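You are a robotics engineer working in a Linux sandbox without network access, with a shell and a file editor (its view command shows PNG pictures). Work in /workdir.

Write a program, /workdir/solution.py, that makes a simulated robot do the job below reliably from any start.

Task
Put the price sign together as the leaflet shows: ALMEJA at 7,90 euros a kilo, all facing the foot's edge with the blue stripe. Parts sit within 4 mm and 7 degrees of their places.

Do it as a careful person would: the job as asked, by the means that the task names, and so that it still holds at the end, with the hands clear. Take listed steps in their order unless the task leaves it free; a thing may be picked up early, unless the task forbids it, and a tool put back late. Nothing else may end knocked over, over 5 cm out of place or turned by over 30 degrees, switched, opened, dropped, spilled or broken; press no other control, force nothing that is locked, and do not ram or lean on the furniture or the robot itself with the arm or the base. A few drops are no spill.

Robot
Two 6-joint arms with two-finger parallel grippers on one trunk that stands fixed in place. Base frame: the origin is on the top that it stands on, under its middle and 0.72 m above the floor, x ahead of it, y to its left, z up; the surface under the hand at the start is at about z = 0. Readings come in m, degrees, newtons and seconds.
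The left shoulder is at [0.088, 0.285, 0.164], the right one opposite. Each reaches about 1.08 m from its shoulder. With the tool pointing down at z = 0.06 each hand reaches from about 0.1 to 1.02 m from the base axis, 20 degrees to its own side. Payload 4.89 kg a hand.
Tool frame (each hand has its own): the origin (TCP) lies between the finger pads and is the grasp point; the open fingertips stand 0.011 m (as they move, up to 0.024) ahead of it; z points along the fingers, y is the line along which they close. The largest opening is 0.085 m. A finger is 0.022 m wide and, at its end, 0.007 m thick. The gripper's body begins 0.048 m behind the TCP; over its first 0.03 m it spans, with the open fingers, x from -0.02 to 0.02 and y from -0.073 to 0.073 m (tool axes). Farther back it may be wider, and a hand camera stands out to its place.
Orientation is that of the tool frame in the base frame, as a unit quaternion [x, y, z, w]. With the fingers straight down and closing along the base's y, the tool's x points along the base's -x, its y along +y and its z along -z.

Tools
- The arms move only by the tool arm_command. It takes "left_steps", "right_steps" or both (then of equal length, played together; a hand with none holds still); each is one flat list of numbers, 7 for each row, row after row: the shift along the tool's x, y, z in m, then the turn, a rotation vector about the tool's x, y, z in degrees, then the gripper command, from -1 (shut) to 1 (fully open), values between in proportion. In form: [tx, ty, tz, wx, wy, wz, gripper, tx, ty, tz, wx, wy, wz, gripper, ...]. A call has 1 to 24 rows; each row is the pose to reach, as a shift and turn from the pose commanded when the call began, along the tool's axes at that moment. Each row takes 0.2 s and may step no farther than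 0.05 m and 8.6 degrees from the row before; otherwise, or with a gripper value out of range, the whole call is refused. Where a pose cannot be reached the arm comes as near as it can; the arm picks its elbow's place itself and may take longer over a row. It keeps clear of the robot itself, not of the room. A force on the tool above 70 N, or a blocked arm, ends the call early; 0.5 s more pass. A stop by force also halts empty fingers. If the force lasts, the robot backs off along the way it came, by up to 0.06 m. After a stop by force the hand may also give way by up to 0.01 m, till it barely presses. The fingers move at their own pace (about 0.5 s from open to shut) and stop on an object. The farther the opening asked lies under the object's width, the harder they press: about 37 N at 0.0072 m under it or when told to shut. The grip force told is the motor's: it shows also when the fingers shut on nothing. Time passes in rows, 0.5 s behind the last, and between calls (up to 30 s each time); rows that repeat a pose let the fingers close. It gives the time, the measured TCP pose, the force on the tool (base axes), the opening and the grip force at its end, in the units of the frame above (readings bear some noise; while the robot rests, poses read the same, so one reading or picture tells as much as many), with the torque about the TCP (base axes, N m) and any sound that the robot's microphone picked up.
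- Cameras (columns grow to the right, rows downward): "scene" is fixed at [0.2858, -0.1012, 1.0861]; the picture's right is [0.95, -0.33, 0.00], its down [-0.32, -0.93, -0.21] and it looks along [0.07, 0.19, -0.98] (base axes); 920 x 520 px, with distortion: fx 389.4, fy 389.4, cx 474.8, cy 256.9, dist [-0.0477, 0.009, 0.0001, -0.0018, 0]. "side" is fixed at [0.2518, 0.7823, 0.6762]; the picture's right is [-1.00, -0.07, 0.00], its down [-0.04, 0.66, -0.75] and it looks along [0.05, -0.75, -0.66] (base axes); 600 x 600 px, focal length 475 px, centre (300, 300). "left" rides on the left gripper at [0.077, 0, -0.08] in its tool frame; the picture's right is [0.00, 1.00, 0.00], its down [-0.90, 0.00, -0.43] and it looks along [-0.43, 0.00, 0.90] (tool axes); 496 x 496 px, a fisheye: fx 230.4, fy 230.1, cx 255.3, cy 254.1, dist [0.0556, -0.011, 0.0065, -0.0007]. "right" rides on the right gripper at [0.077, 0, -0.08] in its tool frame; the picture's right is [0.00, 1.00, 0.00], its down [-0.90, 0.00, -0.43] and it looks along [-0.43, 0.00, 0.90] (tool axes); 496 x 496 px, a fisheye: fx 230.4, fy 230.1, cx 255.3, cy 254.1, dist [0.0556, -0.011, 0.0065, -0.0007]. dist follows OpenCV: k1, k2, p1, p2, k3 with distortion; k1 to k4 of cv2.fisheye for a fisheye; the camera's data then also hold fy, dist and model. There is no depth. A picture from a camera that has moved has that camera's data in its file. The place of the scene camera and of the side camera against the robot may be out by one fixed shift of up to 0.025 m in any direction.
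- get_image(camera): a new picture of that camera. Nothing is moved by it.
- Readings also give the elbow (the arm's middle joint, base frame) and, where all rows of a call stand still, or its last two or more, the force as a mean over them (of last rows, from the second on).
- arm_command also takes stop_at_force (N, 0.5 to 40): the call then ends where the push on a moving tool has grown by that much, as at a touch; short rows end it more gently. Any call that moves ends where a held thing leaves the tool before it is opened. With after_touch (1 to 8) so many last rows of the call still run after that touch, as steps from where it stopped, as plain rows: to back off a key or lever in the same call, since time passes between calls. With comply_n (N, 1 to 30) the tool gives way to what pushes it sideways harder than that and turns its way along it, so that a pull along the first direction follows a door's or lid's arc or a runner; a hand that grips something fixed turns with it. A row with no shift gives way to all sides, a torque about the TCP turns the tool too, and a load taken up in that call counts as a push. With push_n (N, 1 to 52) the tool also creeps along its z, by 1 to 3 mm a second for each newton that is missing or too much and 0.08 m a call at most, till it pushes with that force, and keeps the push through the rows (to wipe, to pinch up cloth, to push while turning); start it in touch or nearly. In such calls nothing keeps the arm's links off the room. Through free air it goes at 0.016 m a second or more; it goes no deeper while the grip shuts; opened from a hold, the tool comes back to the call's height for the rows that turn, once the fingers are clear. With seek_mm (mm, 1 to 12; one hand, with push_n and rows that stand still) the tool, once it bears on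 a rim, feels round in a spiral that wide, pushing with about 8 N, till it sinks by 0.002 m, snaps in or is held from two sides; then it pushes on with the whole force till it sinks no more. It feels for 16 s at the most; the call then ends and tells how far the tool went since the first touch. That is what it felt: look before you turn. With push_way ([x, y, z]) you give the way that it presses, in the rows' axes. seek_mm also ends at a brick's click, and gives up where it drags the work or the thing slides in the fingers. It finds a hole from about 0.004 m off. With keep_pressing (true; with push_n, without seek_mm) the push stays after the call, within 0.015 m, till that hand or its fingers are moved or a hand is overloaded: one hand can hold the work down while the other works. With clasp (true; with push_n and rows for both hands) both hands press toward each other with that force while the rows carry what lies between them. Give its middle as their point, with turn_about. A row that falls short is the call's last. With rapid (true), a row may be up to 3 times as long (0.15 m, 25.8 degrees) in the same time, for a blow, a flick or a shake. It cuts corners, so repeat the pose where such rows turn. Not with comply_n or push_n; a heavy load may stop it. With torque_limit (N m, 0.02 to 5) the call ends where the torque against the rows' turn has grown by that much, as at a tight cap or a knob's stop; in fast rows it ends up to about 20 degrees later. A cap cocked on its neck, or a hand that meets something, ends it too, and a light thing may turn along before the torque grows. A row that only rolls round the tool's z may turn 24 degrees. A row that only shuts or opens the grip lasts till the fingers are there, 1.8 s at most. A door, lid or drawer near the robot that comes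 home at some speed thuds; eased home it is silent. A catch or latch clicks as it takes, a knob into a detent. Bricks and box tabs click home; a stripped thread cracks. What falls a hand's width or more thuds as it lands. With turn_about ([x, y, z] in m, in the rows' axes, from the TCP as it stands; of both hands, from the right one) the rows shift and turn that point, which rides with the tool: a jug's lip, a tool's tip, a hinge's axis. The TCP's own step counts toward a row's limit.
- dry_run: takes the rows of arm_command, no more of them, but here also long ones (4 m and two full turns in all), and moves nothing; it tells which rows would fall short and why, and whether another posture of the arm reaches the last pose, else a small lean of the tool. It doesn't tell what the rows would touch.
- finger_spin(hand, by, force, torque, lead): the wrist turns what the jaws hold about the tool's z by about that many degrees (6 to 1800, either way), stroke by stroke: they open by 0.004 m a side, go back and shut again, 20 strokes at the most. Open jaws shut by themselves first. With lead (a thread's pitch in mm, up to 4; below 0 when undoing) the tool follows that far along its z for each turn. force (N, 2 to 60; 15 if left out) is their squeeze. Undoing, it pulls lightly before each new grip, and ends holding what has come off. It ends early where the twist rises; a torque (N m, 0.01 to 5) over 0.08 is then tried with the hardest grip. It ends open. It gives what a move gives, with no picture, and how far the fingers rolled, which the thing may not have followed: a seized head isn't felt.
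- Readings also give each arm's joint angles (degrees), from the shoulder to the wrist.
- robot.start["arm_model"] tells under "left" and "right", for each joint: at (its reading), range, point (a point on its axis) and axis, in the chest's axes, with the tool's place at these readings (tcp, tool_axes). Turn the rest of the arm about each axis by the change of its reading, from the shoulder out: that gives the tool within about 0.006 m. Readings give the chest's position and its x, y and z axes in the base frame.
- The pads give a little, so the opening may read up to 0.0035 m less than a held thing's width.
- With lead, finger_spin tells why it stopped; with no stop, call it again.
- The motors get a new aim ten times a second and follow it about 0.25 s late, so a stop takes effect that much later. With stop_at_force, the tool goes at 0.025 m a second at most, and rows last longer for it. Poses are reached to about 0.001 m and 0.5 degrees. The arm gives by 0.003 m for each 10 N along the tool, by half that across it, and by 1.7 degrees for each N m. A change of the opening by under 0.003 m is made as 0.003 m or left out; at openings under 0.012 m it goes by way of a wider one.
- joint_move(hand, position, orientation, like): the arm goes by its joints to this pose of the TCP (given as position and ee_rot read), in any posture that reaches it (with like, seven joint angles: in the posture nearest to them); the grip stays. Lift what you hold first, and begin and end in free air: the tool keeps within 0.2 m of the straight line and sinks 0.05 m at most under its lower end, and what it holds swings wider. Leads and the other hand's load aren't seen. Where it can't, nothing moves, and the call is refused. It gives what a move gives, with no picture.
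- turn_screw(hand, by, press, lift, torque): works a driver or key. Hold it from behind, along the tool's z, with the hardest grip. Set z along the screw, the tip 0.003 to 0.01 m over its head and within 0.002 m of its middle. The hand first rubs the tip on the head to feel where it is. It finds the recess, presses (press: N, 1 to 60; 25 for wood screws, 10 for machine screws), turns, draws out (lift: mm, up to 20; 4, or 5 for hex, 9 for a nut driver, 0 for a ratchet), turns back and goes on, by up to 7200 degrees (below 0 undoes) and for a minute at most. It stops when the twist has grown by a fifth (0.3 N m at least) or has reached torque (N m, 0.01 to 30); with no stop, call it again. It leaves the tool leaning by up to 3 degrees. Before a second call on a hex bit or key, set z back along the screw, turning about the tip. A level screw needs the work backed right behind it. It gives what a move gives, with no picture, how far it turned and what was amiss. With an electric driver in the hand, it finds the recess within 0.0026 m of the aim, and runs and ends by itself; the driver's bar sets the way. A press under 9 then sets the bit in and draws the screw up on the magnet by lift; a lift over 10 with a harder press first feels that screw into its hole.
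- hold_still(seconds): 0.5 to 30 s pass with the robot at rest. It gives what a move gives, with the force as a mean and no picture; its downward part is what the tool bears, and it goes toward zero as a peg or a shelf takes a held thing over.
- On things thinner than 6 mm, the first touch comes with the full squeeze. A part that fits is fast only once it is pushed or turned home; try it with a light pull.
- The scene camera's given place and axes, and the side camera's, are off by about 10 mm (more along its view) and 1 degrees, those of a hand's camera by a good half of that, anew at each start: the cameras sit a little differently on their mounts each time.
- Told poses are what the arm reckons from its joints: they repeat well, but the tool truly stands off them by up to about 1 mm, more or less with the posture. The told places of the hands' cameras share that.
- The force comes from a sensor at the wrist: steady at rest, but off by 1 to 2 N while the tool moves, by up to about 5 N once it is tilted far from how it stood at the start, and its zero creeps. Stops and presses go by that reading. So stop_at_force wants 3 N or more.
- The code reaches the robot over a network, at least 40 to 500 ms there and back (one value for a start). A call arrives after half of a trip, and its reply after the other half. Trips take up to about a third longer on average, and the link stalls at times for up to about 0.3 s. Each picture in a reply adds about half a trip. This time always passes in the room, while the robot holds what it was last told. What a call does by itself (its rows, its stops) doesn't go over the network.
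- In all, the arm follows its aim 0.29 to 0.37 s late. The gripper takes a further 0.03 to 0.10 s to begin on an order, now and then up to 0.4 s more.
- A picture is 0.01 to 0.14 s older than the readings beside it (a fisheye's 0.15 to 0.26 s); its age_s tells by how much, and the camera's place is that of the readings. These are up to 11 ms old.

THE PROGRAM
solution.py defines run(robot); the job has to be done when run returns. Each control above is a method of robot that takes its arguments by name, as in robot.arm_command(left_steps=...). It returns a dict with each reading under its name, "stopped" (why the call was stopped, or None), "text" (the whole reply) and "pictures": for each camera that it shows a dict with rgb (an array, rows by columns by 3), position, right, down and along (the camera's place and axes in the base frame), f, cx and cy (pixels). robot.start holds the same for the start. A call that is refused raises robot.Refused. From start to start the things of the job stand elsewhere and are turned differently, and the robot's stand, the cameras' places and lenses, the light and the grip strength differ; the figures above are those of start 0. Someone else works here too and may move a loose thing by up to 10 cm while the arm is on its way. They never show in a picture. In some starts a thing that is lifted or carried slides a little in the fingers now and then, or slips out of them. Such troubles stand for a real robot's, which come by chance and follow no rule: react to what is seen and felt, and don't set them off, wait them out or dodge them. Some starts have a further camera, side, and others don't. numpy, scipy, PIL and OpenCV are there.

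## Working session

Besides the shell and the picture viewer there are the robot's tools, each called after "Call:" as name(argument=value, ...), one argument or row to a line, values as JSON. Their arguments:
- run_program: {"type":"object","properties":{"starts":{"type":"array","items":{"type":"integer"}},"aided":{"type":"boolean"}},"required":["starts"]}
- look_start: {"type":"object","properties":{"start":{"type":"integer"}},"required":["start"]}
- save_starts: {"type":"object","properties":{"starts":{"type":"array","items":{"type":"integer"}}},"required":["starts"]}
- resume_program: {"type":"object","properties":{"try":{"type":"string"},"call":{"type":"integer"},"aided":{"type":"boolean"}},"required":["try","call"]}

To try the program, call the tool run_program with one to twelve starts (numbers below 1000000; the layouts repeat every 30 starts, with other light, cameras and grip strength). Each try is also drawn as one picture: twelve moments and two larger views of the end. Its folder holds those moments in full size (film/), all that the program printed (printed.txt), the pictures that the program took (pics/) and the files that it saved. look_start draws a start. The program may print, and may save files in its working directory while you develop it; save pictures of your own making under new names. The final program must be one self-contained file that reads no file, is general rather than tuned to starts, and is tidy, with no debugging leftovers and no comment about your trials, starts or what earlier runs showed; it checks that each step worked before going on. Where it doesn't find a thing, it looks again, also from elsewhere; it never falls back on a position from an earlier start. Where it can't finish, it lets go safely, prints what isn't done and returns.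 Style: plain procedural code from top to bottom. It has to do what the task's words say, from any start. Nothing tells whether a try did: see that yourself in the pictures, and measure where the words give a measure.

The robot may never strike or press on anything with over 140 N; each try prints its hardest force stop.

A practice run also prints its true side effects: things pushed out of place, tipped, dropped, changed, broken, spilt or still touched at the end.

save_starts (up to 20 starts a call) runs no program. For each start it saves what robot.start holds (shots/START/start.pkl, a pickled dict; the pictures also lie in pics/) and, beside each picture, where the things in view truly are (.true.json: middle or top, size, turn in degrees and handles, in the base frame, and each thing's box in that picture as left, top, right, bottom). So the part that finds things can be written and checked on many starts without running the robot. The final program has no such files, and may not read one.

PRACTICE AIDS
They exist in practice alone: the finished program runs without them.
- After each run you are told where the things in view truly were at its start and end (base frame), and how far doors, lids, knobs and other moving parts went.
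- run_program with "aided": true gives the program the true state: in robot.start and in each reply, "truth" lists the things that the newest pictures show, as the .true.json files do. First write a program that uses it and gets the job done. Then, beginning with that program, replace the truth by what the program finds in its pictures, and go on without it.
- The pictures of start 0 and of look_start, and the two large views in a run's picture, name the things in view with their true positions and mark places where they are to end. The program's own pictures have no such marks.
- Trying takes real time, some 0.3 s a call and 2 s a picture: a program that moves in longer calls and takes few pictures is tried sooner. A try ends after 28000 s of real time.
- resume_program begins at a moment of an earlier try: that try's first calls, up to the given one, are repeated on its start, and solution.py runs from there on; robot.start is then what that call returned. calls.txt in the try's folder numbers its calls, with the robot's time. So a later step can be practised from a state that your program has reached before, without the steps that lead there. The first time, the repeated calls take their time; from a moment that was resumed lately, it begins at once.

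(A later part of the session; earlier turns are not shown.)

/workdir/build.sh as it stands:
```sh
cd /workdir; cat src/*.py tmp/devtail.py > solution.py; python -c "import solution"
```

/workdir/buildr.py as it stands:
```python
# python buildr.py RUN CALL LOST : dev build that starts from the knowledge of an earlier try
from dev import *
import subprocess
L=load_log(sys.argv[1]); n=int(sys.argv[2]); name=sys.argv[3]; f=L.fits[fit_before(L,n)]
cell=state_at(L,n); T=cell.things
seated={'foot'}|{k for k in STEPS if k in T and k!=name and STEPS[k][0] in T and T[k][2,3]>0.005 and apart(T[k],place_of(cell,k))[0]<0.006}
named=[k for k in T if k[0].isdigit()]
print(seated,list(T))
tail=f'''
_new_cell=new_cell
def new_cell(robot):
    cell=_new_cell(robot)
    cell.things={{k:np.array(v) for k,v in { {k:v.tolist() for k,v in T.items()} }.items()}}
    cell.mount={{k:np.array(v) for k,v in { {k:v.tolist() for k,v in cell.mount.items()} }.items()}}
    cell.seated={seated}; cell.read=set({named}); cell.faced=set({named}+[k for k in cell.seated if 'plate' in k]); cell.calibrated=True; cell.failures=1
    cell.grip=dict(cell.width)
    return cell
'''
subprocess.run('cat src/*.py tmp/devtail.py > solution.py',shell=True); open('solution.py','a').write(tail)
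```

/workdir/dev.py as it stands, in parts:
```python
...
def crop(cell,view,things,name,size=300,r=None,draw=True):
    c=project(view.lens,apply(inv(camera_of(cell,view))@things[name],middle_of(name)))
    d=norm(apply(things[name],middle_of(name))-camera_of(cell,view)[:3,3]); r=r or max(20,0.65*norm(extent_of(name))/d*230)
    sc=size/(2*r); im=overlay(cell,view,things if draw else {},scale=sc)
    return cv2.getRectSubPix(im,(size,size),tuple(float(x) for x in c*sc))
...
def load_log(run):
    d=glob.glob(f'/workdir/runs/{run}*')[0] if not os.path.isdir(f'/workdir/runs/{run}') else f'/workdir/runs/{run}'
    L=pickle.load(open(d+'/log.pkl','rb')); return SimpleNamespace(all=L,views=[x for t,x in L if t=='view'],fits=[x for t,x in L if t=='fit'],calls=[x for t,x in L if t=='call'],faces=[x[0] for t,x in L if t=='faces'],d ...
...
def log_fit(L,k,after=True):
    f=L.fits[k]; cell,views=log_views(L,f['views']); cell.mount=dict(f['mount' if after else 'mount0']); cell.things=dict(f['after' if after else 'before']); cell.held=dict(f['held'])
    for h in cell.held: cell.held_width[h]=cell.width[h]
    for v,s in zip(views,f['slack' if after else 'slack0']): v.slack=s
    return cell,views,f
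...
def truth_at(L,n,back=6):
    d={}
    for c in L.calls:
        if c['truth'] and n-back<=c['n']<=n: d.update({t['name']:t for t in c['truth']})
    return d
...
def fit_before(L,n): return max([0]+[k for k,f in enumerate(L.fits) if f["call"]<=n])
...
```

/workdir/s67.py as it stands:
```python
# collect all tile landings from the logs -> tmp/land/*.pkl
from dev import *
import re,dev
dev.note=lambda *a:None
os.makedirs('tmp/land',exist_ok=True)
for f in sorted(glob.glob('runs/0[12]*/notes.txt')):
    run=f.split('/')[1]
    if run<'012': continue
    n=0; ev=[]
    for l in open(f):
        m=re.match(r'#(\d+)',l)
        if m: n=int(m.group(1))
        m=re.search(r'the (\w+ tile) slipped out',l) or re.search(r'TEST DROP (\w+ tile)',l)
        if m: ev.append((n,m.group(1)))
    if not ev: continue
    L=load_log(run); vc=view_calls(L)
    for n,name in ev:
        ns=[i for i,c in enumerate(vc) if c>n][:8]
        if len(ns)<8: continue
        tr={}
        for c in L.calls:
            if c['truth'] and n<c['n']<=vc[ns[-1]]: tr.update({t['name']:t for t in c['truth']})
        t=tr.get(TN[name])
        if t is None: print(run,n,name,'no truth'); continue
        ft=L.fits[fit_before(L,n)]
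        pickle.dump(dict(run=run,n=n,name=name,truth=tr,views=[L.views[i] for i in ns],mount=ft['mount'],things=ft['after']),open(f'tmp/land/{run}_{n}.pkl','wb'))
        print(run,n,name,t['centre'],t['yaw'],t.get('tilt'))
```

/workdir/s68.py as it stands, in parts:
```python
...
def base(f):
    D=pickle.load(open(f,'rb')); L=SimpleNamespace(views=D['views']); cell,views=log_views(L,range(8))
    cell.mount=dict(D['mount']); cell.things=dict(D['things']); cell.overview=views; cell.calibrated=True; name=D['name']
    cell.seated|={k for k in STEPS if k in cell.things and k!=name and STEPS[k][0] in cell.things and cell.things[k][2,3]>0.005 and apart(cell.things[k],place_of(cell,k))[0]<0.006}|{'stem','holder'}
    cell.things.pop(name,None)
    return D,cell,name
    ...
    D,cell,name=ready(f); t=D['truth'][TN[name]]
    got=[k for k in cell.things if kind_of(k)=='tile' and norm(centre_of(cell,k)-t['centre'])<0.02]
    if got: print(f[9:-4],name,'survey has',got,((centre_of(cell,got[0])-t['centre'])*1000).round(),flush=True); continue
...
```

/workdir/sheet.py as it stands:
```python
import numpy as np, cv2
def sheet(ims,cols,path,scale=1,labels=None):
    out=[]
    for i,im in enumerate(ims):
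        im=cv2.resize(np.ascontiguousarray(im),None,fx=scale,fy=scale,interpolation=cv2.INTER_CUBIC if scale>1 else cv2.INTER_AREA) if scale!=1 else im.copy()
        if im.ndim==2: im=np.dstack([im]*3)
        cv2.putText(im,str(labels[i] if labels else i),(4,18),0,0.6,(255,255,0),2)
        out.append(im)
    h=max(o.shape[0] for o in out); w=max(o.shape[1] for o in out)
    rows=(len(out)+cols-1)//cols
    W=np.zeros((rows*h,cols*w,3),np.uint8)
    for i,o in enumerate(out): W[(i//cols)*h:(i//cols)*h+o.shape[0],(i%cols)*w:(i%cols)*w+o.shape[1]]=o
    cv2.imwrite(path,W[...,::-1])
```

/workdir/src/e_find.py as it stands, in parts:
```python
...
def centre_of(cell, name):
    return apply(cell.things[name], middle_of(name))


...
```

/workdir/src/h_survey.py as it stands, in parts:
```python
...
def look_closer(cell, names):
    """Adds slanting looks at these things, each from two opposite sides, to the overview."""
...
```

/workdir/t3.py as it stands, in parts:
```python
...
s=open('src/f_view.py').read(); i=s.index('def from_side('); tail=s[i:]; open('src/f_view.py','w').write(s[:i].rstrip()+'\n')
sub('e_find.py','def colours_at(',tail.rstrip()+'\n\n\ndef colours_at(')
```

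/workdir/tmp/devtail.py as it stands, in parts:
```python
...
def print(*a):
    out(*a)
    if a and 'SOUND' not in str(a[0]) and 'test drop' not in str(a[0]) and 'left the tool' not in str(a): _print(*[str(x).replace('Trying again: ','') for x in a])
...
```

View /workdir/tmp/s.png

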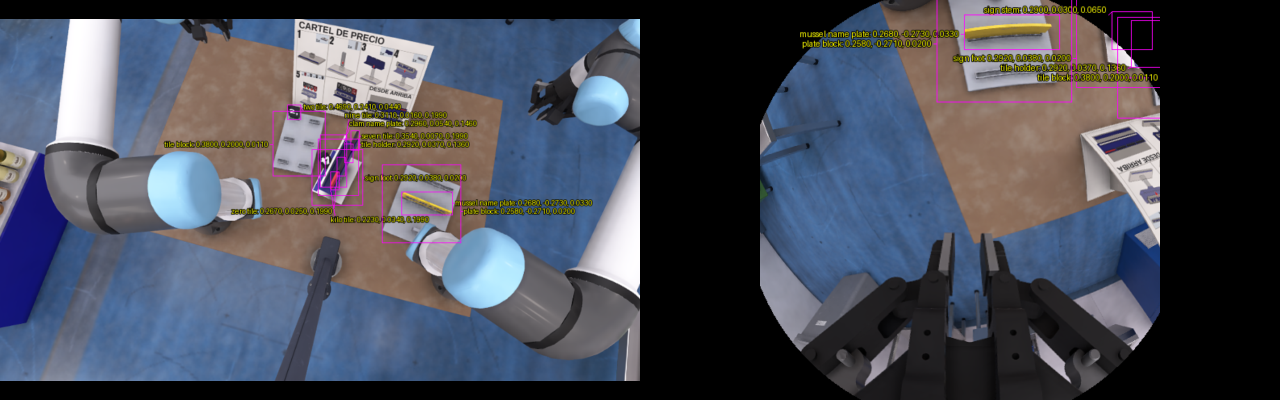

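```bash
cd /workdir && export OMP_NUM_THREADS=1 && cp -r src bak/src_031 && sed -e 's/(\\w+ tile)/(ALMEJA plate|stem|holder)/g' -e "s#tmp/land/{run}#tmp/land/X{run}#" s67.py > s67b.py && python s67b.py && sed -i "s/ and apart(cell.things\[k\],place_of(cell,k))\[0\]<0.006}|{'stem','holder'}/ and apart(cell.things[k],place_of(cell,k))[0]<0.006}|({'stem','holder'} if name not in('stem','holder') else {'stem'}-{name})/; s/kind_of(k)=='tile' and norm/kind_of(k)==kind_of(name) and norm/" s68.py && sed -i 's/if got: print(f\[9:-4\],name,.survey has.,got,/if got or name in cell.things:\n        got=got or [name]; print(f[9:-4],name,"survey has",got,t["centre"],t.get("tilt"),/; s/,flush=True); continue\n    s=search/XX/' s68.py && grep -n "survey has" -B1 -A1 s68.py
```

```text
013_start6 79 holder [0.202, -0.209, 0.029] -90.0 81
013_start6 153 ALMEJA plate [0.416, -0.282, 0.018] -100.0 102
014_start12 106 ALMEJA plate [0.406, -0.191, 0.018] -80.0 103
014_start14 128 ALMEJA plate [0.392, -0.245, 0.013] -87.0 90
014_start9 138 ALMEJA plate [0.346, -0.266, 0.038] -97.0 4
014_start9 267 ALMEJA plate [0.855, -0.958, -0.717] -38.0 90
016_start11 148 ALMEJA plate [0.497, -0.437, 0.317] 159.0 89
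016_start15 151 ALMEJA plate [0.331, -0.249, 0.018] -98.0 104
016_start16 118 ALMEJA plate [0.353, -0.359, 0.013] -103.0 90
016_start17 122 stem [0.177, -0.108, 0.006] 26.0 90
016_start17 350 ALMEJA plate [0.348, -0.287, 0.033] -96.0 0
016_start17 384 ALMEJA plate [0.347, -0.287, 0.033] -96.0 0
016_start17 438 ALMEJA plate [0.293, -0.307, 0.013] -95.0 90
018_start29 86 holder [0.28, -0.114, 0.024] 38.0 91
019_start10 105 holder [0.497, 0.303, 0.017] -175.0 127
019_start10 176 ALMEJA plate [0.48, -0.382, 0.033] -82.0 0
019_start13 126 ALMEJA plate [0.368, -0.248, 0.013] -102.0 90
019_start19 119 ALMEJA plate [0.418, -0.267, 0.009] -96.0 104
019_start8 194 ALMEJA plate [0.424, -0.4, 0.033] -103.0 0
020_start19 214 ALMEJA plate [0.381, -0.293, 0.033] -96.0 0
020_start20 136 ALMEJA plate [0.322, -0.266, 0.018] -117.0 81
020_start25 128 ALMEJA plate [0.207, -0.4, 0.003] 99.0 90
020_start25 307 ALMEJA plate [0.28, -0.366, 0.003] 81.0 90
020_start8 170 ALMEJA plate [0.418, -0.401, 0.033] -103.0 0
021_start0 103 ALMEJA plate [0.443, -0.237, 0.033] -93.0 0
021_start11 179 ALMEJA plate [0.451, -0.353, 0.018] -88.0 77
021_start19 120 ALMEJA plate [0.41, -0.302, 0.009] -95.0 106
021_start4 105 ALMEJA plate [0.403, -0.349, 0.033] -87.0 0
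022_start36 42 stem [0.379, -0.069, 0.006] 111.0 90
022_start37 47 stem [0.38, 0.006, 0.006] 130.0 90
022_start37 152 ALMEJA plate [0.406, -0.025, 0.023] 72.0 0
023_start39 43 stem [0.358, -0.079, 0.006] -112.0 90
023_start39 141 ALMEJA plate [0.401, -0.117, 0.003] -62.0 90
023_start39 176 ALMEJA plate [0.461, 0.093, 0.003] -130.0 90
024_start30 139 ALMEJA plate [0.412, -0.23, 0.033] -91.0 0
024_start52 113 ALMEJA plate [0.35, -0.293, 0.033] -104.0 0
024_start55 56 stem [0.17, -0.136, 0.018] -71.0 90
024_start55 86 stem [0.119, 0.023, 0.006] 25.0 90
024_start55 192 ALMEJA plate [0.343, -0.482, 0.013] -61.0 90
024_start58 43 stem [0.21, -0.028, 0.006] -134.0 90
024_start58 71 stem [0.21, -0.024, 0.012] 42.0 90
024_start58 99 stem [0.21, -0.025, 0.012] 132.0 90
024_start58 189 ALMEJA plate [0.383, -0.244, 0.013] -82.0 90
025_start73 43 stem [0.318, -0.091, 0.006] -77.0 90
025_start73 83 stem [0.236, 0.027, 0.017] 59.0 78
027_start104 149 ALMEJA plate [0.438, -0.25, 0.033] -88.0 0
027_start117 118 ALMEJA plate [0.417, -0.345, 0.033] -76.0 0
027_start119 76 stem [0.357, -0.072, 0.006] -79.0 90
027_start119 149 holder [0.225, -0.125, 0.031] 86.0 90
027_start97 78 holder [0.237, -0.31, 0.024] 93.0 91
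28-    if got or name in cell.things:
29:        got=got or [name]; print(f[9:-4],name,"survey has",got,t["centre"],t.get("tilt"),((centre_of(cell,got[0])-t['centre'])*1000).round(),flush=True); continue
30-    s=search(cell,name)
```

```bash
cd /workdir && export OMP_NUM_THREADS=1 && rm tmp/land/X014_start9_267.pkl tmp/land/X016_start11_148.pkl; ( (python s68.py prep 0 X0; python s68.py run 0 X0) > tmp/x0.txt 2>&1 &); (python s68.py prep 1 X0; python s68.py run 1 X0) > tmp/x1.txt 2>&1; sleep 30; cat tmp/x0.txt tmp/x1.txt | sort | cut -c1-120
```

```text
X013_start6_153 ALMEJA plate survey has ['ALMEJA plate'] [0.416, -0.282, 0.018] 102 [-2. -1.  1.]
X013_start6_79 holder survey has ['holder'] [0.202, -0.209, 0.029] 81 [-2.  0.  1.]
X014_start12_106 ALMEJA plate survey has ['ALMEJA plate'] [0.406, -0.191, 0.018] 103 [-1. -2.  2.]
X014_start14_128 ALMEJA plate survey has ['ALMEJA plate'] [0.392, -0.245, 0.013] 90 [0. 0. 4.]
X014_start9_138 ALMEJA plate survey has ['ALMEJA plate'] [0.346, -0.266, 0.038] 4 [-1.  1.  1.]
X016_start15_151 ALMEJA plate survey has ['ALMEJA plate'] [0.331, -0.249, 0.018] 104 [-1. -1.  1.]
X016_start16_118 ALMEJA plate survey has ['ALMEJA plate'] [0.353, -0.359, 0.013] 90 [-1. -1.  4.]
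X016_start17_122 stem survey has ['stem'] [0.177, -0.108, 0.006] 90 [-3. -1.  0.]
X016_start17_350 ALMEJA plate survey has ['ALMEJA plate'] [0.348, -0.287, 0.033] 0 [-2.  1. -1.]
X016_start17_384 ALMEJA plate survey has ['ALMEJA plate'] [0.347, -0.287, 0.033] 0 [-3.  1.  0.]
X016_start17_438 ALMEJA plate survey has ['ALMEJA plate'] [0.293, -0.307, 0.013] 90 [-2. -0.  2.]
X018_start29_86 holder survey has ['holder'] [0.28, -0.114, 0.024] 91 [-0. -2.  2.]
X019_start10_105 holder survey has ['holder'] [0.497, 0.303, 0.017] 127 [-0.  1.  1.]
X019_start10_176 ALMEJA plate survey has ['ALMEJA plate'] [0.48, -0.382, 0.033] 0 [ 7. -0. -3.]
X019_start13_126 ALMEJA plate survey has ['ALMEJA plate'] [0.368, -0.248, 0.013] 90 [-0. -1.  1.]
X019_start19_119 ALMEJA plate survey has ['ALMEJA plate'] [0.418, -0.267, 0.009] 104 [ 0. -0. -6.]
X019_start8_194 ALMEJA plate survey has ['ALMEJA plate'] [0.424, -0.4, 0.033] 0 [-0.  1. -0.]
X020_start19_214 ALMEJA plate survey has ['ALMEJA plate'] [0.381, -0.293, 0.033] 0 [-0.  0. -1.]
X020_start20_136 ALMEJA plate survey has ['ALMEJA plate'] [0.322, -0.266, 0.018] 81 [-0. -0.  1.]
X020_start25_128 ALMEJA plate 0.40 [1. 1. 3.] tilt 92/90 13s 
X020_start25_307 ALMEJA plate survey has ['ALMEJA plate'] [0.28, -0.366, 0.003] 90 [0. 1. 0.]
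X020_start8_170 ALMEJA plate survey has ['ALMEJA plate'] [0.418, -0.401, 0.033] 0 [1. 2. 2.]
X021_start0_103 ALMEJA plate survey has ['ALMEJA plate'] [0.443, -0.237, 0.033] 0 [ 2. -0. -0.]
X021_start11_179 ALMEJA plate survey has ['ALMEJA plate'] [0.451, -0.353, 0.018] 77 [-1.  1.  2.]
X021_start19_120 ALMEJA plate survey has ['ALMEJA plate'] [0.41, -0.302, 0.009] 106 [1. 0. 1.]
X021_start4_105 ALMEJA plate survey has ['ALMEJA plate'] [0.403, -0.349, 0.033] 0 [ 1.  0. -1.]
X022_start36_42 stem survey has ['stem'] [0.379, -0.069, 0.006] 90 [0. 0. 0.]
X022_start37_152 ALMEJA plate survey has ['ALMEJA plate'] [0.406, -0.025, 0.023] 0 [0. 0. 0.]
X022_start37_47 stem survey has ['stem'] [0.38, 0.006, 0.006] 90 [-1. -0.  0.]
X023_start39_141 ALMEJA plate survey has ['ALMEJA plate'] [0.401, -0.117, 0.003] 90 [ 1. -0.  0.]
X023_start39_176 ALMEJA plate survey has ['ALMEJA plate'] [0.461, 0.093, 0.003] 90 [ 0. -1.  0.]
X023_start39_43 stem survey has ['stem'] [0.358, -0.079, 0.006] 90 [ 0. -1. -0.]
X024_start30_139 ALMEJA plate survey has ['ALMEJA plate'] [0.412, -0.23, 0.033] 0 [-0. -0. -0.]
X024_start52_113 ALMEJA plate survey has ['ALMEJA plate'] [0.35, -0.293, 0.033] 0 [-3.  0.  1.]
X024_start55_192 ALMEJA plate survey has ['ALMEJA plate'] [0.343, -0.482, 0.013] 90 [-1. -1. -1.]
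X024_start55_56 stem survey has ['stem'] [0.17, -0.136, 0.018] 90 [ 1. -1. -3.]
X024_start55_86 stem survey has ['stem'] [0.119, 0.023, 0.006] 90 [-1. -1. -0.]
X024_start58_189 ALMEJA plate survey has ['ALMEJA plate'] [0.383, -0.244, 0.013] 90 [0. 0. 2.]
X024_start58_43 stem survey has ['stem'] [0.21, -0.028, 0.006] 90 [ 1.  0. -0.]
X024_start58_71 stem survey has ['stem'] [0.21, -0.024, 0.012] 90 [-0. -0. -0.]
X024_start58_99 stem survey has ['stem'] [0.21, -0.025, 0.012] 90 [ 1. -1. -0.]
X025_start73_43 stem survey has ['stem'] [0.318, -0.091, 0.006] 90 [-1.  0. -0.]
X025_start73_83 stem survey has ['stem'] [0.236, 0.027, 0.017] 78 [246. 164.  34.]
X027_start104_149 ALMEJA plate survey has ['ALMEJA plate'] [0.438, -0.25, 0.033] 0 [-0. -1.  2.]
X027_start117_118 ALMEJA plate survey has ['ALMEJA plate'] [0.417, -0.345, 0.033] 0 [ 1.  0. -0.]
X027_start119_149 holder survey has ['holder'] [0.225, -0.125, 0.031] 90 [1. 1. 1.]
X027_start119_76 stem survey has ['stem'] [0.357, -0.072, 0.006] 90 [2. 0. 1.]
X027_start97_78 holder survey has ['holder'] [0.237, -0.31, 0.024] 91 [ 0. -1.  1.]
tmp/land/X020_start25_128.pkl survey the plate block is not to be seen
```

```bash
cd /workdir && sh build.sh
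cat s48.py | head -30
```

```text
# end errors by the last truth in the logs: against the foot / against the parent
from dev import *
def tp(t,n): return pose(t['centre'])@turn('z',t['yaw'])@pose(-middle_of(n))
def errors(tr):
    P={n:tp(tr[TN[n]],n) for n in ['foot',*STEPS] if TN[n] in tr}; P['foot'][2,3]=0
    if 'stem' in P and P['stem'][:3,0]@P['foot'][:3,0]<0: P['stem']=P['stem']@turn('z',180)
    I={'foot':P['foot']}; out=[]
    for n,(p,pl,_) in STEPS.items():
        I[n]=I[p]@pl; m=pose(middle_of(n))
        if n in P and p in P:
            a=apart(I[n]@m,P[n]@m); b=apart(P[p]@pl@m,P[n]@m); out.append((n,a[0]*1000,a[1],b[0]*1000,b[1],tr[TN[n]].get('tilt',0)))
    return out
if __name__=='__main__':
  for pat in sys.argv[1:]:
    for run in sorted(glob.glob(f'runs/{pat}*')):
        try: L=load_log(run[5:])
        except Exception: continue
        print(run[5:],' '.join(f'{n[:2]} {a:.1f}/{b:.0f}|{c:.1f}/{d:.0f}' for n,a,b,c,d,t in errors(truth_at(L,len(L.calls),len(L.calls)))))
```

Call:
run_program(
  starts=[124,125,126,127,128,129,130,131],
  aided=true,
)

```text
start 124: the program ran to its end; ended at 655 s after 242 calls; force stops 0; side effects: none; picture: runs/032_start124/film.png
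truly, at the start (base frame, m): sign foot middle [0.301, -0.032, 0.02], turned -167.0 degrees; sign stem middle [0.326, -0.159, 0.006], turned -79.0 degrees; tile holder middle [0.202, -0.247, 0.053], turned -44.0 degrees; clam name plate middle [0.388, -0.316, 0.033], turned -85.0 degrees; seven tile middle [0.382, 0.134, 0.044], turned -89.0 degrees; nine tile middle [0.467, 0.135, 0.044], turned -89.0 degrees; zero tile middle [0.296, 0.207, 0.044], turned -89.0 degrees; kilo tile middle [0.381, 0.208, 0.044], turned -89.0 degrees; leaflet middle [0.605, 0.003, 0.133], turned -90.0 degrees; two tile middle [0.466, 0.209, 0.044], turned -89.0 degrees; mussel name plate middle [0.304, -0.324, 0.033], turned -85.0 degrees; tile block middle [0.381, 0.171, 0.011], turned -89.0 degrees; plate block middle [0.294, -0.325, 0.02], turned -85.0 degrees; four tile middle [0.297, 0.133, 0.044], turned -89.0 degrees
truly, at the end (base frame, m): sign foot middle [0.301, -0.032, 0.02], turned -167.0 degrees; sign stem middle [0.302, -0.039, 0.065], turned 13.0 degrees; tile holder middle [0.301, -0.032, 0.136], turned -167.0 degrees; clam name plate middle [0.297, -0.016, 0.146], turned -167.0 degrees; seven tile middle [0.37, -0.033, 0.199], turned -167.0 degrees; nine tile middle [0.326, -0.044, 0.199], turned -167.0 degrees; zero tile middle [0.283, -0.053, 0.199], turned -167.0 degrees; kilo tile middle [0.239, -0.063, 0.199], turned -167.0 degrees; two tile middle [0.465, 0.209, 0.044], turned -89.0 degrees; mussel name plate middle [0.303, -0.324, 0.033], turned -85.0 degrees; plate block middle [0.293, -0.325, 0.02], turned -85.0 degrees; tile block middle [0.38, 0.171, 0.011], turned -89.0 degrees
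The sign is put together.
cpu 83 pics 74 calls 242

start 125: the program ran to its end; ended at 999 s after 344 calls; force stops 0; side effects: none; picture: runs/032_start125/film.png
truly, at the start (base frame, m): sign foot middle [0.395, -0.076, 0.02], turned -99.0 degrees; sign stem middle [0.249, -0.036, 0.006], turned -69.0 degrees; tile holder middle [0.215, -0.122, 0.043], turned 22.0 degrees; clam name plate middle [0.435, -0.326, 0.033], turned -92.0 degrees; seven tile middle [0.319, 0.082, 0.044], turned -88.0 degrees; nine tile middle [0.404, 0.085, 0.044], turned -88.0 degrees; zero tile middle [0.232, 0.153, 0.044], turned -88.0 degrees; kilo tile middle [0.317, 0.156, 0.044], turned -88.0 degrees; two tile middle [0.402, 0.159, 0.044], turned -88.0 degrees; leaflet middle [0.579, 0.02, 0.133], turned -90.0 degrees; mussel name plate middle [0.35, -0.323, 0.033], turned -92.0 degrees; plate block middle [0.34, -0.322, 0.02], turned -92.0 degrees; tile block middle [0.318, 0.119, 0.011], turned -88.0 degrees; four tile middle [0.234, 0.079, 0.044], turned -88.0 degrees
truly, at the end (base frame, m): sign foot middle [0.395, -0.076, 0.02], turned -99.0 degrees; sign stem middle [0.402, -0.077, 0.065], turned 81.0 degrees; tile holder middle [0.395, -0.076, 0.136], turned -99.0 degrees; clam name plate middle [0.378, -0.073, 0.146], turned -99.0 degrees; seven tile middle [0.422, -0.013, 0.199], turned -99.0 degrees; nine tile middle [0.415, -0.057, 0.199], turned -99.0 degrees; zero tile middle [0.408, -0.101, 0.199], turned -99.0 degrees; kilo tile middle [0.401, -0.146, 0.199], turned -99.0 degrees; mussel name plate middle [0.35, -0.323, 0.033], turned -92.0 degrees; plate block middle [0.34, -0.322, 0.02], turned -92.0 degrees; two tile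 middle [0.402, 0.159, 0.044], turned -88.0 degrees
the holder has been moved.
the 0 tile slipped out of the right hand.
The sign is put together.
cpu 129 pics 97 calls 344

start 126: the program ran to its end; ended at 695 s after 271 calls; force stops 0; side effects: none; picture: runs/032_start126/film.png
truly, at the start (base frame, m): sign foot middle [0.298, 0.056, 0.02], turned 16.0 degrees; sign stem middle [0.394, -0.1, 0.006], turned -103.0 degrees; tile holder middle [0.145, -0.233, 0.043], turned -75.0 degrees; clam name plate middle [0.441, -0.286, 0.033], turned -99.0 degrees; seven tile middle [0.367, 0.231, 0.044], turned -94.0 degrees; nine tile middle [0.452, 0.225, 0.044], turned -94.0 degrees; zero tile middle [0.288, 0.31, 0.044], turned -94.0 degrees; kilo tile middle [0.373, 0.304, 0.044], turned -94.0 degrees; two tile middle [0.457, 0.298, 0.044], turned -94.0 degrees; leaflet middle [0.608, 0.093, 0.133], turned -89.0 degrees; tile block middle [0.37, 0.267, 0.011], turned -94.0 degrees; four tile middle [0.283, 0.236, 0.044], turned -94.0 degrees; mussel name plate middle [0.357, -0.272, 0.033], turned -99.0 degrees; plate block middle [0.347, -0.271, 0.02], turned -99.0 degrees
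truly, at the end (base frame, m): sign foot middle [0.298, 0.056, 0.02], turned 16.0 degrees; sign stem middle [0.296, 0.064, 0.065], turned -164.0 degrees; tile holder middle [0.298, 0.057, 0.136], turned 16.0 degrees; clam name plate middle [0.303, 0.041, 0.146], turned 16.0 degrees; seven tile middle [0.229, 0.055, 0.199], turned 16.0 degrees; nine tile middle [0.272, 0.067, 0.199], turned 16.0 degrees; zero tile middle [0.315, 0.079, 0.199], turned 16.0 degrees; kilo tile middle [0.358, 0.092, 0.199], turned 16.0 degrees; two tile middle [0.457, 0.298, 0.044], turned -94.0 degrees; mussel name plate middle [0.357, -0.272, 0.033], turned -99.0 degrees; tile block middle [0.37, 0.267, 0.011], turned -94.0 degrees; plate block middle [0.347, -0.271, 0.02], turned -99.0 degrees; four tile middle [0.283, 0.236, 0.044], turned -94.0 degrees; leaflet middle [0.608, 0.093, 0.133], turned -89.0 degrees
the stem slipped out of the right hand.
The sign is put together.
cpu 86 pics 83 calls 271

start 127: the program ran to its end; ended at 738 s after 266 calls; force stops 0; side effects: none; picture: runs/032_start127/film.png
truly, at the start (base frame, m): sign foot middle [0.251, 0.056, 0.02], turned -164.0 degrees; sign stem middle [0.423, -0.01, 0.006], turned -105.0 degrees; tile holder middle [0.235, -0.312, 0.024], turned 88.0 degrees; clam name plate middle [0.52, -0.261, 0.033], turned -89.0 degrees; seven tile middle [0.385, 0.221, 0.044], turned -87.0 degrees; nine tile middle [0.47, 0.226, 0.044], turned -87.0 degrees; zero tile middle [0.296, 0.29, 0.044], turned -87.0 degrees; kilo tile middle [0.381, 0.295, 0.044], turned -87.0 degrees; leaflet middle [0.629, 0.07, 0.133], turned -90.0 degrees; mussel name plate middle [0.435, -0.263, 0.033], turned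 -89.0 degrees; two tile middle [0.466, 0.3, 0.044], turned -87.0 degrees; plate block middle [0.425, -0.263, 0.02], turned -89.0 degrees; tile block middle [0.383, 0.258, 0.011], turned -87.0 degrees; four tile middle [0.3, 0.216, 0.044], turned -87.0 degrees
truly, at the end (base frame, m): sign foot middle [0.251, 0.056, 0.02], turned -164.0 degrees; sign stem middle [0.253, 0.049, 0.065], turned -164.0 degrees; tile holder middle [0.251, 0.056, 0.136], turned -165.0 degrees; clam name plate middle [0.246, 0.072, 0.146], turned -165.0 degrees; seven tile middle [0.32, 0.057, 0.199], turned -165.0 degrees; nine tile middle [0.277, 0.045, 0.199], turned -165.0 degrees; zero tile middle [0.234, 0.033, 0.199], turned -164.0 degrees; kilo tile middle [0.19, 0.022, 0.199], turned -165.0 degrees; two tile middle [0.467, 0.3, 0.044], turned -87.0 degrees; mussel name plate middle [0.435, -0.263, 0.033], turned -89.0 degrees; plate block middle [0.425, -0.264, 0.02], turned -89.0 degrees; tile block middle [0.384, 0.258, 0.011], turned -87.0 degrees; four tile middle [0.301, 0.216, 0.044], turned -87.0 degrees
The sign is put together.
cpu 93 pics 76 calls 266

start 128: the program ran to its end; ended at 813 s after 322 calls; force stops 0; side effects: none; picture: runs/032_start128/film.png
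truly, at the start (base frame, m): sign foot middle [0.199, -0.042, 0.02], turned -7.0 degrees; sign stem middle [0.246, -0.173, 0.006], turned -95.0 degrees; tile holder middle [0.181, -0.263, 0.028], turned 41.0 degrees; clam name plate middle [0.434, -0.417, 0.033], turned -103.0 degrees; seven tile middle [0.257, 0.139, 0.044], turned -109.0 degrees; nine tile middle [0.338, 0.112, 0.044], turned -109.0 degrees; zero tile middle [0.201, 0.237, 0.044], turned -109.0 degrees; kilo tile middle [0.281, 0.209, 0.044], turned -109.0 degrees; leaflet middle [0.57, -0.008, 0.133], turned -85.0 degrees; two tile middle [0.362, 0.182, 0.044], turned -109.0 degrees; tile block middle [0.269, 0.174, 0.011], turned -109.0 degrees; mussel name plate middle [0.351, -0.398, 0.033], turned -103.0 degrees; plate block middle [0.341, -0.395, 0.02], turned -103.0 degrees; four tile middle [0.177, 0.167, 0.044], turned -109.0 degrees
truly, at the end (base frame, m): sign foot middle [0.199, -0.042, 0.02], turned -7.0 degrees; sign stem middle [0.2, -0.035, 0.065], turned 173.0 degrees; tile holder middle [0.199, -0.042, 0.136], turned -7.0 degrees; clam name plate middle [0.197, -0.059, 0.146], turned -7.0 degrees; seven tile middle [0.134, -0.017, 0.199], turned -7.0 degrees; nine tile middle [0.179, -0.022, 0.199], turned -7.0 degrees; zero tile middle [0.224, -0.028, 0.199], turned -7.0 degrees; kilo tile middle [0.268, -0.034, 0.199], turned -7.0 degrees; mussel name plate middle [0.354, -0.398, 0.033], turned -103.0 degrees; plate block middle [0.344, -0.396, 0.02], turned -103.0 degrees; two tile middle [0.362, 0.181, 0.044], turned -109.0 degrees
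The sign is put together.
cpu 95 pics 88 calls 322

start 129: the program ran to its end; ended at 616 s after 252 calls; force stops 0; side effects: none; picture: runs/032_start129/film.png
truly, at the start (base frame, m): sign foot middle [0.283, 0.049, 0.02], turned 74.0 degrees; sign stem middle [0.357, -0.087, 0.006], turned -92.0 degrees; tile holder middle [0.113, -0.156, 0.026], turned 82.0 degrees; clam name plate middle [0.348, -0.256, 0.033], turned -97.0 degrees; seven tile middle [0.372, 0.232, 0.044], turned -111.0 degrees; nine tile middle [0.452, 0.202, 0.044], turned -111.0 degrees; zero tile middle [0.319, 0.332, 0.044], turned -111.0 degrees; kilo tile middle [0.399, 0.302, 0.044], turned -111.0 degrees; leaflet middle [0.629, 0.07, 0.133], turned -90.0 degrees; two tile middle [0.478, 0.271, 0.044], turned -111.0 degrees; tile block middle [0.386, 0.267, 0.011], turned -111.0 degrees; four tile middle [0.293, 0.263, 0.044], turned -111.0 degrees; mussel name plate middle [0.263, -0.245, 0.033], turned -97.0 degrees; plate block middle [0.253, -0.243, 0.02], turned -97.0 degrees
truly, at the end (base frame, m): sign foot middle [0.283, 0.049, 0.02], turned 74.0 degrees; sign stem middle [0.276, 0.051, 0.065], turned -106.0 degrees; tile holder middle [0.283, 0.049, 0.136], turned 74.0 degrees; clam name plate middle [0.3, 0.044, 0.146], turned 74.0 degrees; seven tile middle [0.249, -0.011, 0.199], turned 74.0 degrees; nine tile middle [0.261, 0.032, 0.199], turned 74.0 degrees; zero tile middle [0.274, 0.076, 0.199], turned 74.0 degrees; kilo tile middle [0.286, 0.118, 0.199], turned 74.0 degrees; two tile middle [0.478, 0.272, 0.044], turned -111.0 degrees; tile block middle [0.385, 0.267, 0.011], turned -111.0 degrees; four tile middle [0.293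, 0.263, 0.044], turned -111.0 degrees; mussel name plate middle [0.263, -0.244, 0.033], turned -97.0 degrees
The sign is put together.
cpu 74 pics 76 calls 252

start 130: the program ran to its end; ended at 1366 s after 475 calls; force stops 0; side effects: none; picture: runs/032_start130/film.png
truly, at the start (base frame, m): sign foot middle [0.342, -0.058, 0.02], turned 44.0 degrees; sign stem middle [0.354, -0.193, 0.006], turned -98.0 degrees; tile holder middle [0.267, -0.204, 0.02], turned -177.0 degrees; clam name plate middle [0.499, -0.365, 0.033], turned -84.0 degrees; seven tile middle [0.281, 0.127, 0.044], turned -96.0 degrees; nine tile middle [0.365, 0.118, 0.044], turned -96.0 degrees; zero tile middle [0.204, 0.209, 0.044], turned -96.0 degrees; kilo tile middle [0.289, 0.2, 0.044], turned -96.0 degrees; two tile middle [0.373, 0.191, 0.044], turned -96.0 degrees; leaflet middle [0.605, -0.012, 0.133], turned -87.0 degrees; tile block middle [0.285, 0.163, 0.011], turned -96.0 degrees; mussel name plate middle [0.414, -0.373, 0.033], turned -84.0 degrees; plate block middle [0.404, -0.374, 0.02], turned -84.0 degrees; four tile middle [0.196, 0.136, 0.044], turned -96.0 degrees
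truly, at the end (base frame, m): sign foot middle [0.342, -0.058, 0.02], turned 44.0 degrees; sign stem middle [0.337, -0.053, 0.065], turned 44.0 degrees; tile holder middle [0.342, -0.058, 0.136], turned 44.0 degrees; clam name plate middle [0.354, -0.07, 0.146], turned 44.0 degrees; seven tile middle [0.281, -0.093, 0.199], turned 44.0 degrees; nine tile middle [0.314, -0.061, 0.199], turned 44.0 degrees; zero tile middle [0.346, -0.03, 0.199], turned 44.0 degrees; kilo tile middle [0.378, 0.001, 0.199], turned 44.0 degrees; mussel name plate middle [0.414, -0.373, 0.033], turned -84.0 degrees; plate block middle [0.404, -0.374, 0.02], turned -84.0 degrees; two tile middle [0.373, 0.191, 0.044], turned -96.0 degrees
the ALMEJA plate slipped out of the right hand.
the 7 tile slipped out of the left hand.
the 7 tile is not to be seen.
the kg tile slipped out of the left hand.
The sign is put together.
cpu 177 pics 136 calls 475

start 131: the program ran to its end; ended at 985 s after 352 calls; force stops 0; side effects: none; picture: runs/032_start131/film.png
truly, at the start (base frame, m): sign foot middle [0.395, -0.057, 0.02], turned -51.0 degrees; sign stem middle [0.218, -0.138, 0.006], turned -90.0 degrees; tile holder middle [0.33, -0.359, 0.034], turned -103.0 degrees; clam name plate middle [0.468, -0.282, 0.019], turned -88.0 degrees; seven tile middle [0.243, 0.119, 0.044], turned -85.0 degrees; nine tile middle [0.328, 0.127, 0.044], turned -85.0 degrees; zero tile middle [0.151, 0.185, 0.044], turned -85.0 degrees; kilo tile middle [0.236, 0.192, 0.044], turned -85.0 degrees; leaflet middle [0.611, -0.032, 0.133], turned -90.0 degrees; mussel name plate middle [0.421, -0.27, 0.018], turned -88.0 degrees; two tile middle [0.321, 0.2, 0.044],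 turned -85.0 degrees; plate block middle [0.389, -0.293, 0.02], turned -88.0 degrees; tile block middle [0.24, 0.156, 0.011], turned -85.0 degrees
truly, at the end (base frame, m): sign foot middle [0.395, -0.057, 0.02], turned -51.0 degrees; sign stem middle [0.401, -0.052, 0.065], turned 129.0 degrees; tile holder middle [0.396, -0.057, 0.136], turned -51.0 degrees; clam name plate middle [0.382, -0.067, 0.146], turned -51.0 degrees; seven tile middle [0.367, 0.006, 0.199], turned -51.0 degrees; nine tile middle [0.395, -0.029, 0.199], turned -51.0 degrees; zero tile middle [0.423, -0.064, 0.199], turned -51.0 degrees; kilo tile middle [0.451, -0.099, 0.199], turned -51.0 degrees; mussel name plate middle [0.421, -0.27, 0.018], turned -88.0 degrees; plate block middle [0.39, -0.293, 0.02], turned -88.0 degrees; two tile middle [0.322, 0.2, 0.044], turned -85.0 degrees
there was no good grip on the ALMEJA plate.
the 7 tile has slid in the fingers.
the 0 tile slipped out of the right hand.
The sign is put together.
cpu 130 pics 100 calls 352
```

```bash
cd /workdir && export OMP_NUM_THREADS=1 && python s48.py 032 && grep -v "held\|high\|low\|aim\|final\|figure" runs/032_start130/notes.txt | cut -c1-170 | sed -n 14,44p
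```

```text
032_start124 st 0.8/0|0.8/0 ho 0.0/0|0.8/0 AL 0.6/0|0.6/0 7  0.7/0|0.7/0 9  1.2/0|1.2/0 0  0.6/0|0.6/0 kg 0.7/0|0.7/0
032_start125 st 0.6/0|0.6/0 ho 0.0/0|0.6/0 AL 0.4/0|0.4/0 7  1.2/0|1.2/0 9  0.8/0|0.8/0 0  0.5/0|0.5/0 kg 0.9/0|0.9/0
032_start126 st 1.1/0|1.1/0 ho 1.0/0|0.5/0 AL 1.4/0|0.5/0 7  1.7/0|0.9/0 9  1.3/0|0.6/0 0  0.9/0|0.6/0 kg 1.5/0|0.7/0
032_start127 st 0.5/0|0.5/0 ho 0.0/1|0.5/1 AL 0.5/1|0.7/0 7  1.7/1|0.8/0 9  1.3/1|0.9/0 0  0.9/0|1.2/1 kg 1.1/1|0.7/0
032_start128 st 0.6/0|0.6/0 ho 0.0/0|0.6/0 AL 0.1/0|0.1/0 7  0.5/0|0.5/0 9  0.9/0|0.9/0 0  0.8/0|0.8/0 kg 0.6/0|0.6/0
032_start129 st 0.5/0|0.5/0 ho 0.0/0|0.5/0 AL 0.7/0|0.7/0 7  0.9/0|0.9/0 9  0.6/0|0.6/0 0  1.3/0|1.3/0 kg 0.8/0|0.8/0
032_start130 st 0.6/0|0.6/0 ho 0.0/0|0.6/0 AL 0.3/0|0.3/0 7  1.0/0|1.0/0 9  0.8/0|0.8/0 0  0.8/0|0.8/0 kg 1.1/0|1.1/0
032_start131 st 0.7/0|0.7/0 ho 1.0/0|0.9/0 AL 0.7/0|1.1/0 7  1.6/0|0.7/0 9  1.3/0|0.5/0 0  1.0/0|0.5/0 kg 0.7/0|0.7/0
#153 TROUBLE
Trying again: the ALMEJA plate slipped out of the right hand.
#175 print ALMEJA plate 2.394 foot:0.64 leaflet:0.66 ALMEJA plate:0.00 ALMEJA plate:0.16 ALMEJA plate:0.81 settle:0.81/0.81/0 wayup:0.96/0.64 ALMEJA plate:0.95/0.97
#175 plan ALMEJA plate right w46 at[ 0 -1 23] lean0 => w6 at[35  0 25] lean15
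#184 floor 0.002718 settle:0.95/0.96/0 wayup:0.95/0.63 ALMEJA plate:0.93/0.97 ~plate block:0.57/0.49
#186 closed ALMEJA plate 0.000364 0.0456 0.046
#199 closed ALMEJA plate 0.0004527 0.0061 0.006 wayup:0.91/0.59 ALMEJA plate:0.90/0.91
#220 done ALMEJA plate [0.8, -1.0, -0.3, -0.9, 0.2, 0.1] holder:0.64/0.60 wayup:0.87/0.56 ALMEJA plate:0.87/0.87
#224 print unread 0 tile 38.77 unread 3 tile:0.61/0.61
#224 print unread 3 tile 44.05
#227 print kg tile 25.98 unread 4 tile:0.58/0.55
#227 print unread 2 tile 32.31
#227 print unread 4 tile 30.82
#227 plan 7 tile left w6 at[ 0  0 44] lean15 -> w6 at[ 0  0 44] lean15
#233 closed 7 tile 0.000472 0.0061 0.006 7 tile:0.51/0.52 ~tile block:0.73/0.75 ~foot:0.46/0.31
#235 TROUBLE
Trying again: the 7 tile slipped out of the left hand.
#258 print unread 5 tile 31.6 foot:0.64 leaflet:0.67 ALMEJA plate:0.73 unread 4 tile:0.47/0.26
#258 print unread 4 tile 31.58
#261 print unread 4 tile 30.24 unread 4 tile:0.38/0.23
#287 TROUBLE
Trying again: the 7 tile is not to be seen.
#309 print unread 4 tile 34.27 foot:0.57 leaflet:0.66 ALMEJA plate:0.68 unread 4 tile:0.60/0.58
#309 plan 7 tile left w6 at[ 0  0 44] lean32 -> w6 at[ 0  0 44] lean30
#315 closed 7 tile 0.0004574 0.0061 0.006 7 tile:0.57/0.59 ~tile block:0.75/0.77
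#334 done 7 tile [-0.7, 0.3, -0.6, -0.2, -0.1, -0.3] holder:0.64/0.64 7 tile:0.65/0.55
#334 plan 9 tile left w6 at[ 0  0 44] lean1 -> w6 at[ 0  0 44] lean1
#343 closed 9 tile 0.0006082 0.0061 0.006 9 tile:0.54/0.49 ~tile block:0.71/0.63
#362 done 9 tile [0.2, -1.2, -0.4, -1.3, -0.4, -0.5] holder:0.64/0.63 9 tile:0.44/0.43
#362 plan 0 tile left w6 at[ 0  0 44] lean15 -> w6 at[ 0  0 44] lean15
#369 closed 0 tile 0.0005497 0.0061 0.006 0 tile:0.51/0.51 ~tile block:0.73/0.69
```

```bash
cd /workdir && export OMP_NUM_THREADS=1 && grep -E "^#(258|261|309) " runs/032_start130/notes.txt | cut -c1-150; cat > s77.py <<'EOF'
from dev import *
L=load_log('032_start130'); print(truth_at(L,258,20)['seven tile'])
ims=[];lab=[]
for n in (258,261,309):
    k=fit_before(L,n); cell,views,f=log_fit(L,k); print(n,centre_of(cell,'unread 4 tile').round(3),cell.things['unread 4 tile'][2,:3].round(2))
    ims.append(crop(cell,views[0],cell.things,'unread 4 tile',300)); lab.append(str(n))
sheet(ims,3,'/workdir/tmp/s.png',1,lab)
EOF
python s77.py
```

```text
#258 print unread 5 tile 31.6 foot:0.64 leaflet:0.67 ALMEJA plate:0.73 unread 4 tile:0.47/0.26
#258 figure 9 0.9112 0 0.7669
#258 print unread 4 tile 31.58
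#258 figure 7 0.6255 2 0.5359
#261 print unread 4 tile 30.24 unread 4 tile:0.38/0.23
#261 figure 0 0.4012 9 0.3778
#309 print unread 4 tile 34.27 foot:0.57 leaflet:0.66 ALMEJA plate:0.68 unread 4 tile:0.60/0.58
#309 figure 7 0.8906 2 0.8186
#309 plan 7 tile left w6 at[ 0  0 44] lean32 -> w6 at[ 0  0 44] lean30
{'name': 'seven tile', 'centre': [0.286, 0.126, 0.044], 'size': [0.041, 0.006, 0.065], 'yaw': -96.0, 'tilt': 11, 'foot_top_z': [0.012, 0.077]}
258 [0.283 0.126 0.044] [-0.04 -0.08  1.  ]
261 [0.284 0.127 0.044] [ 0.01 -0.05  1.  ]
309 [0.287 0.126 0.043] [ 0.   -0.19  0.98]
```

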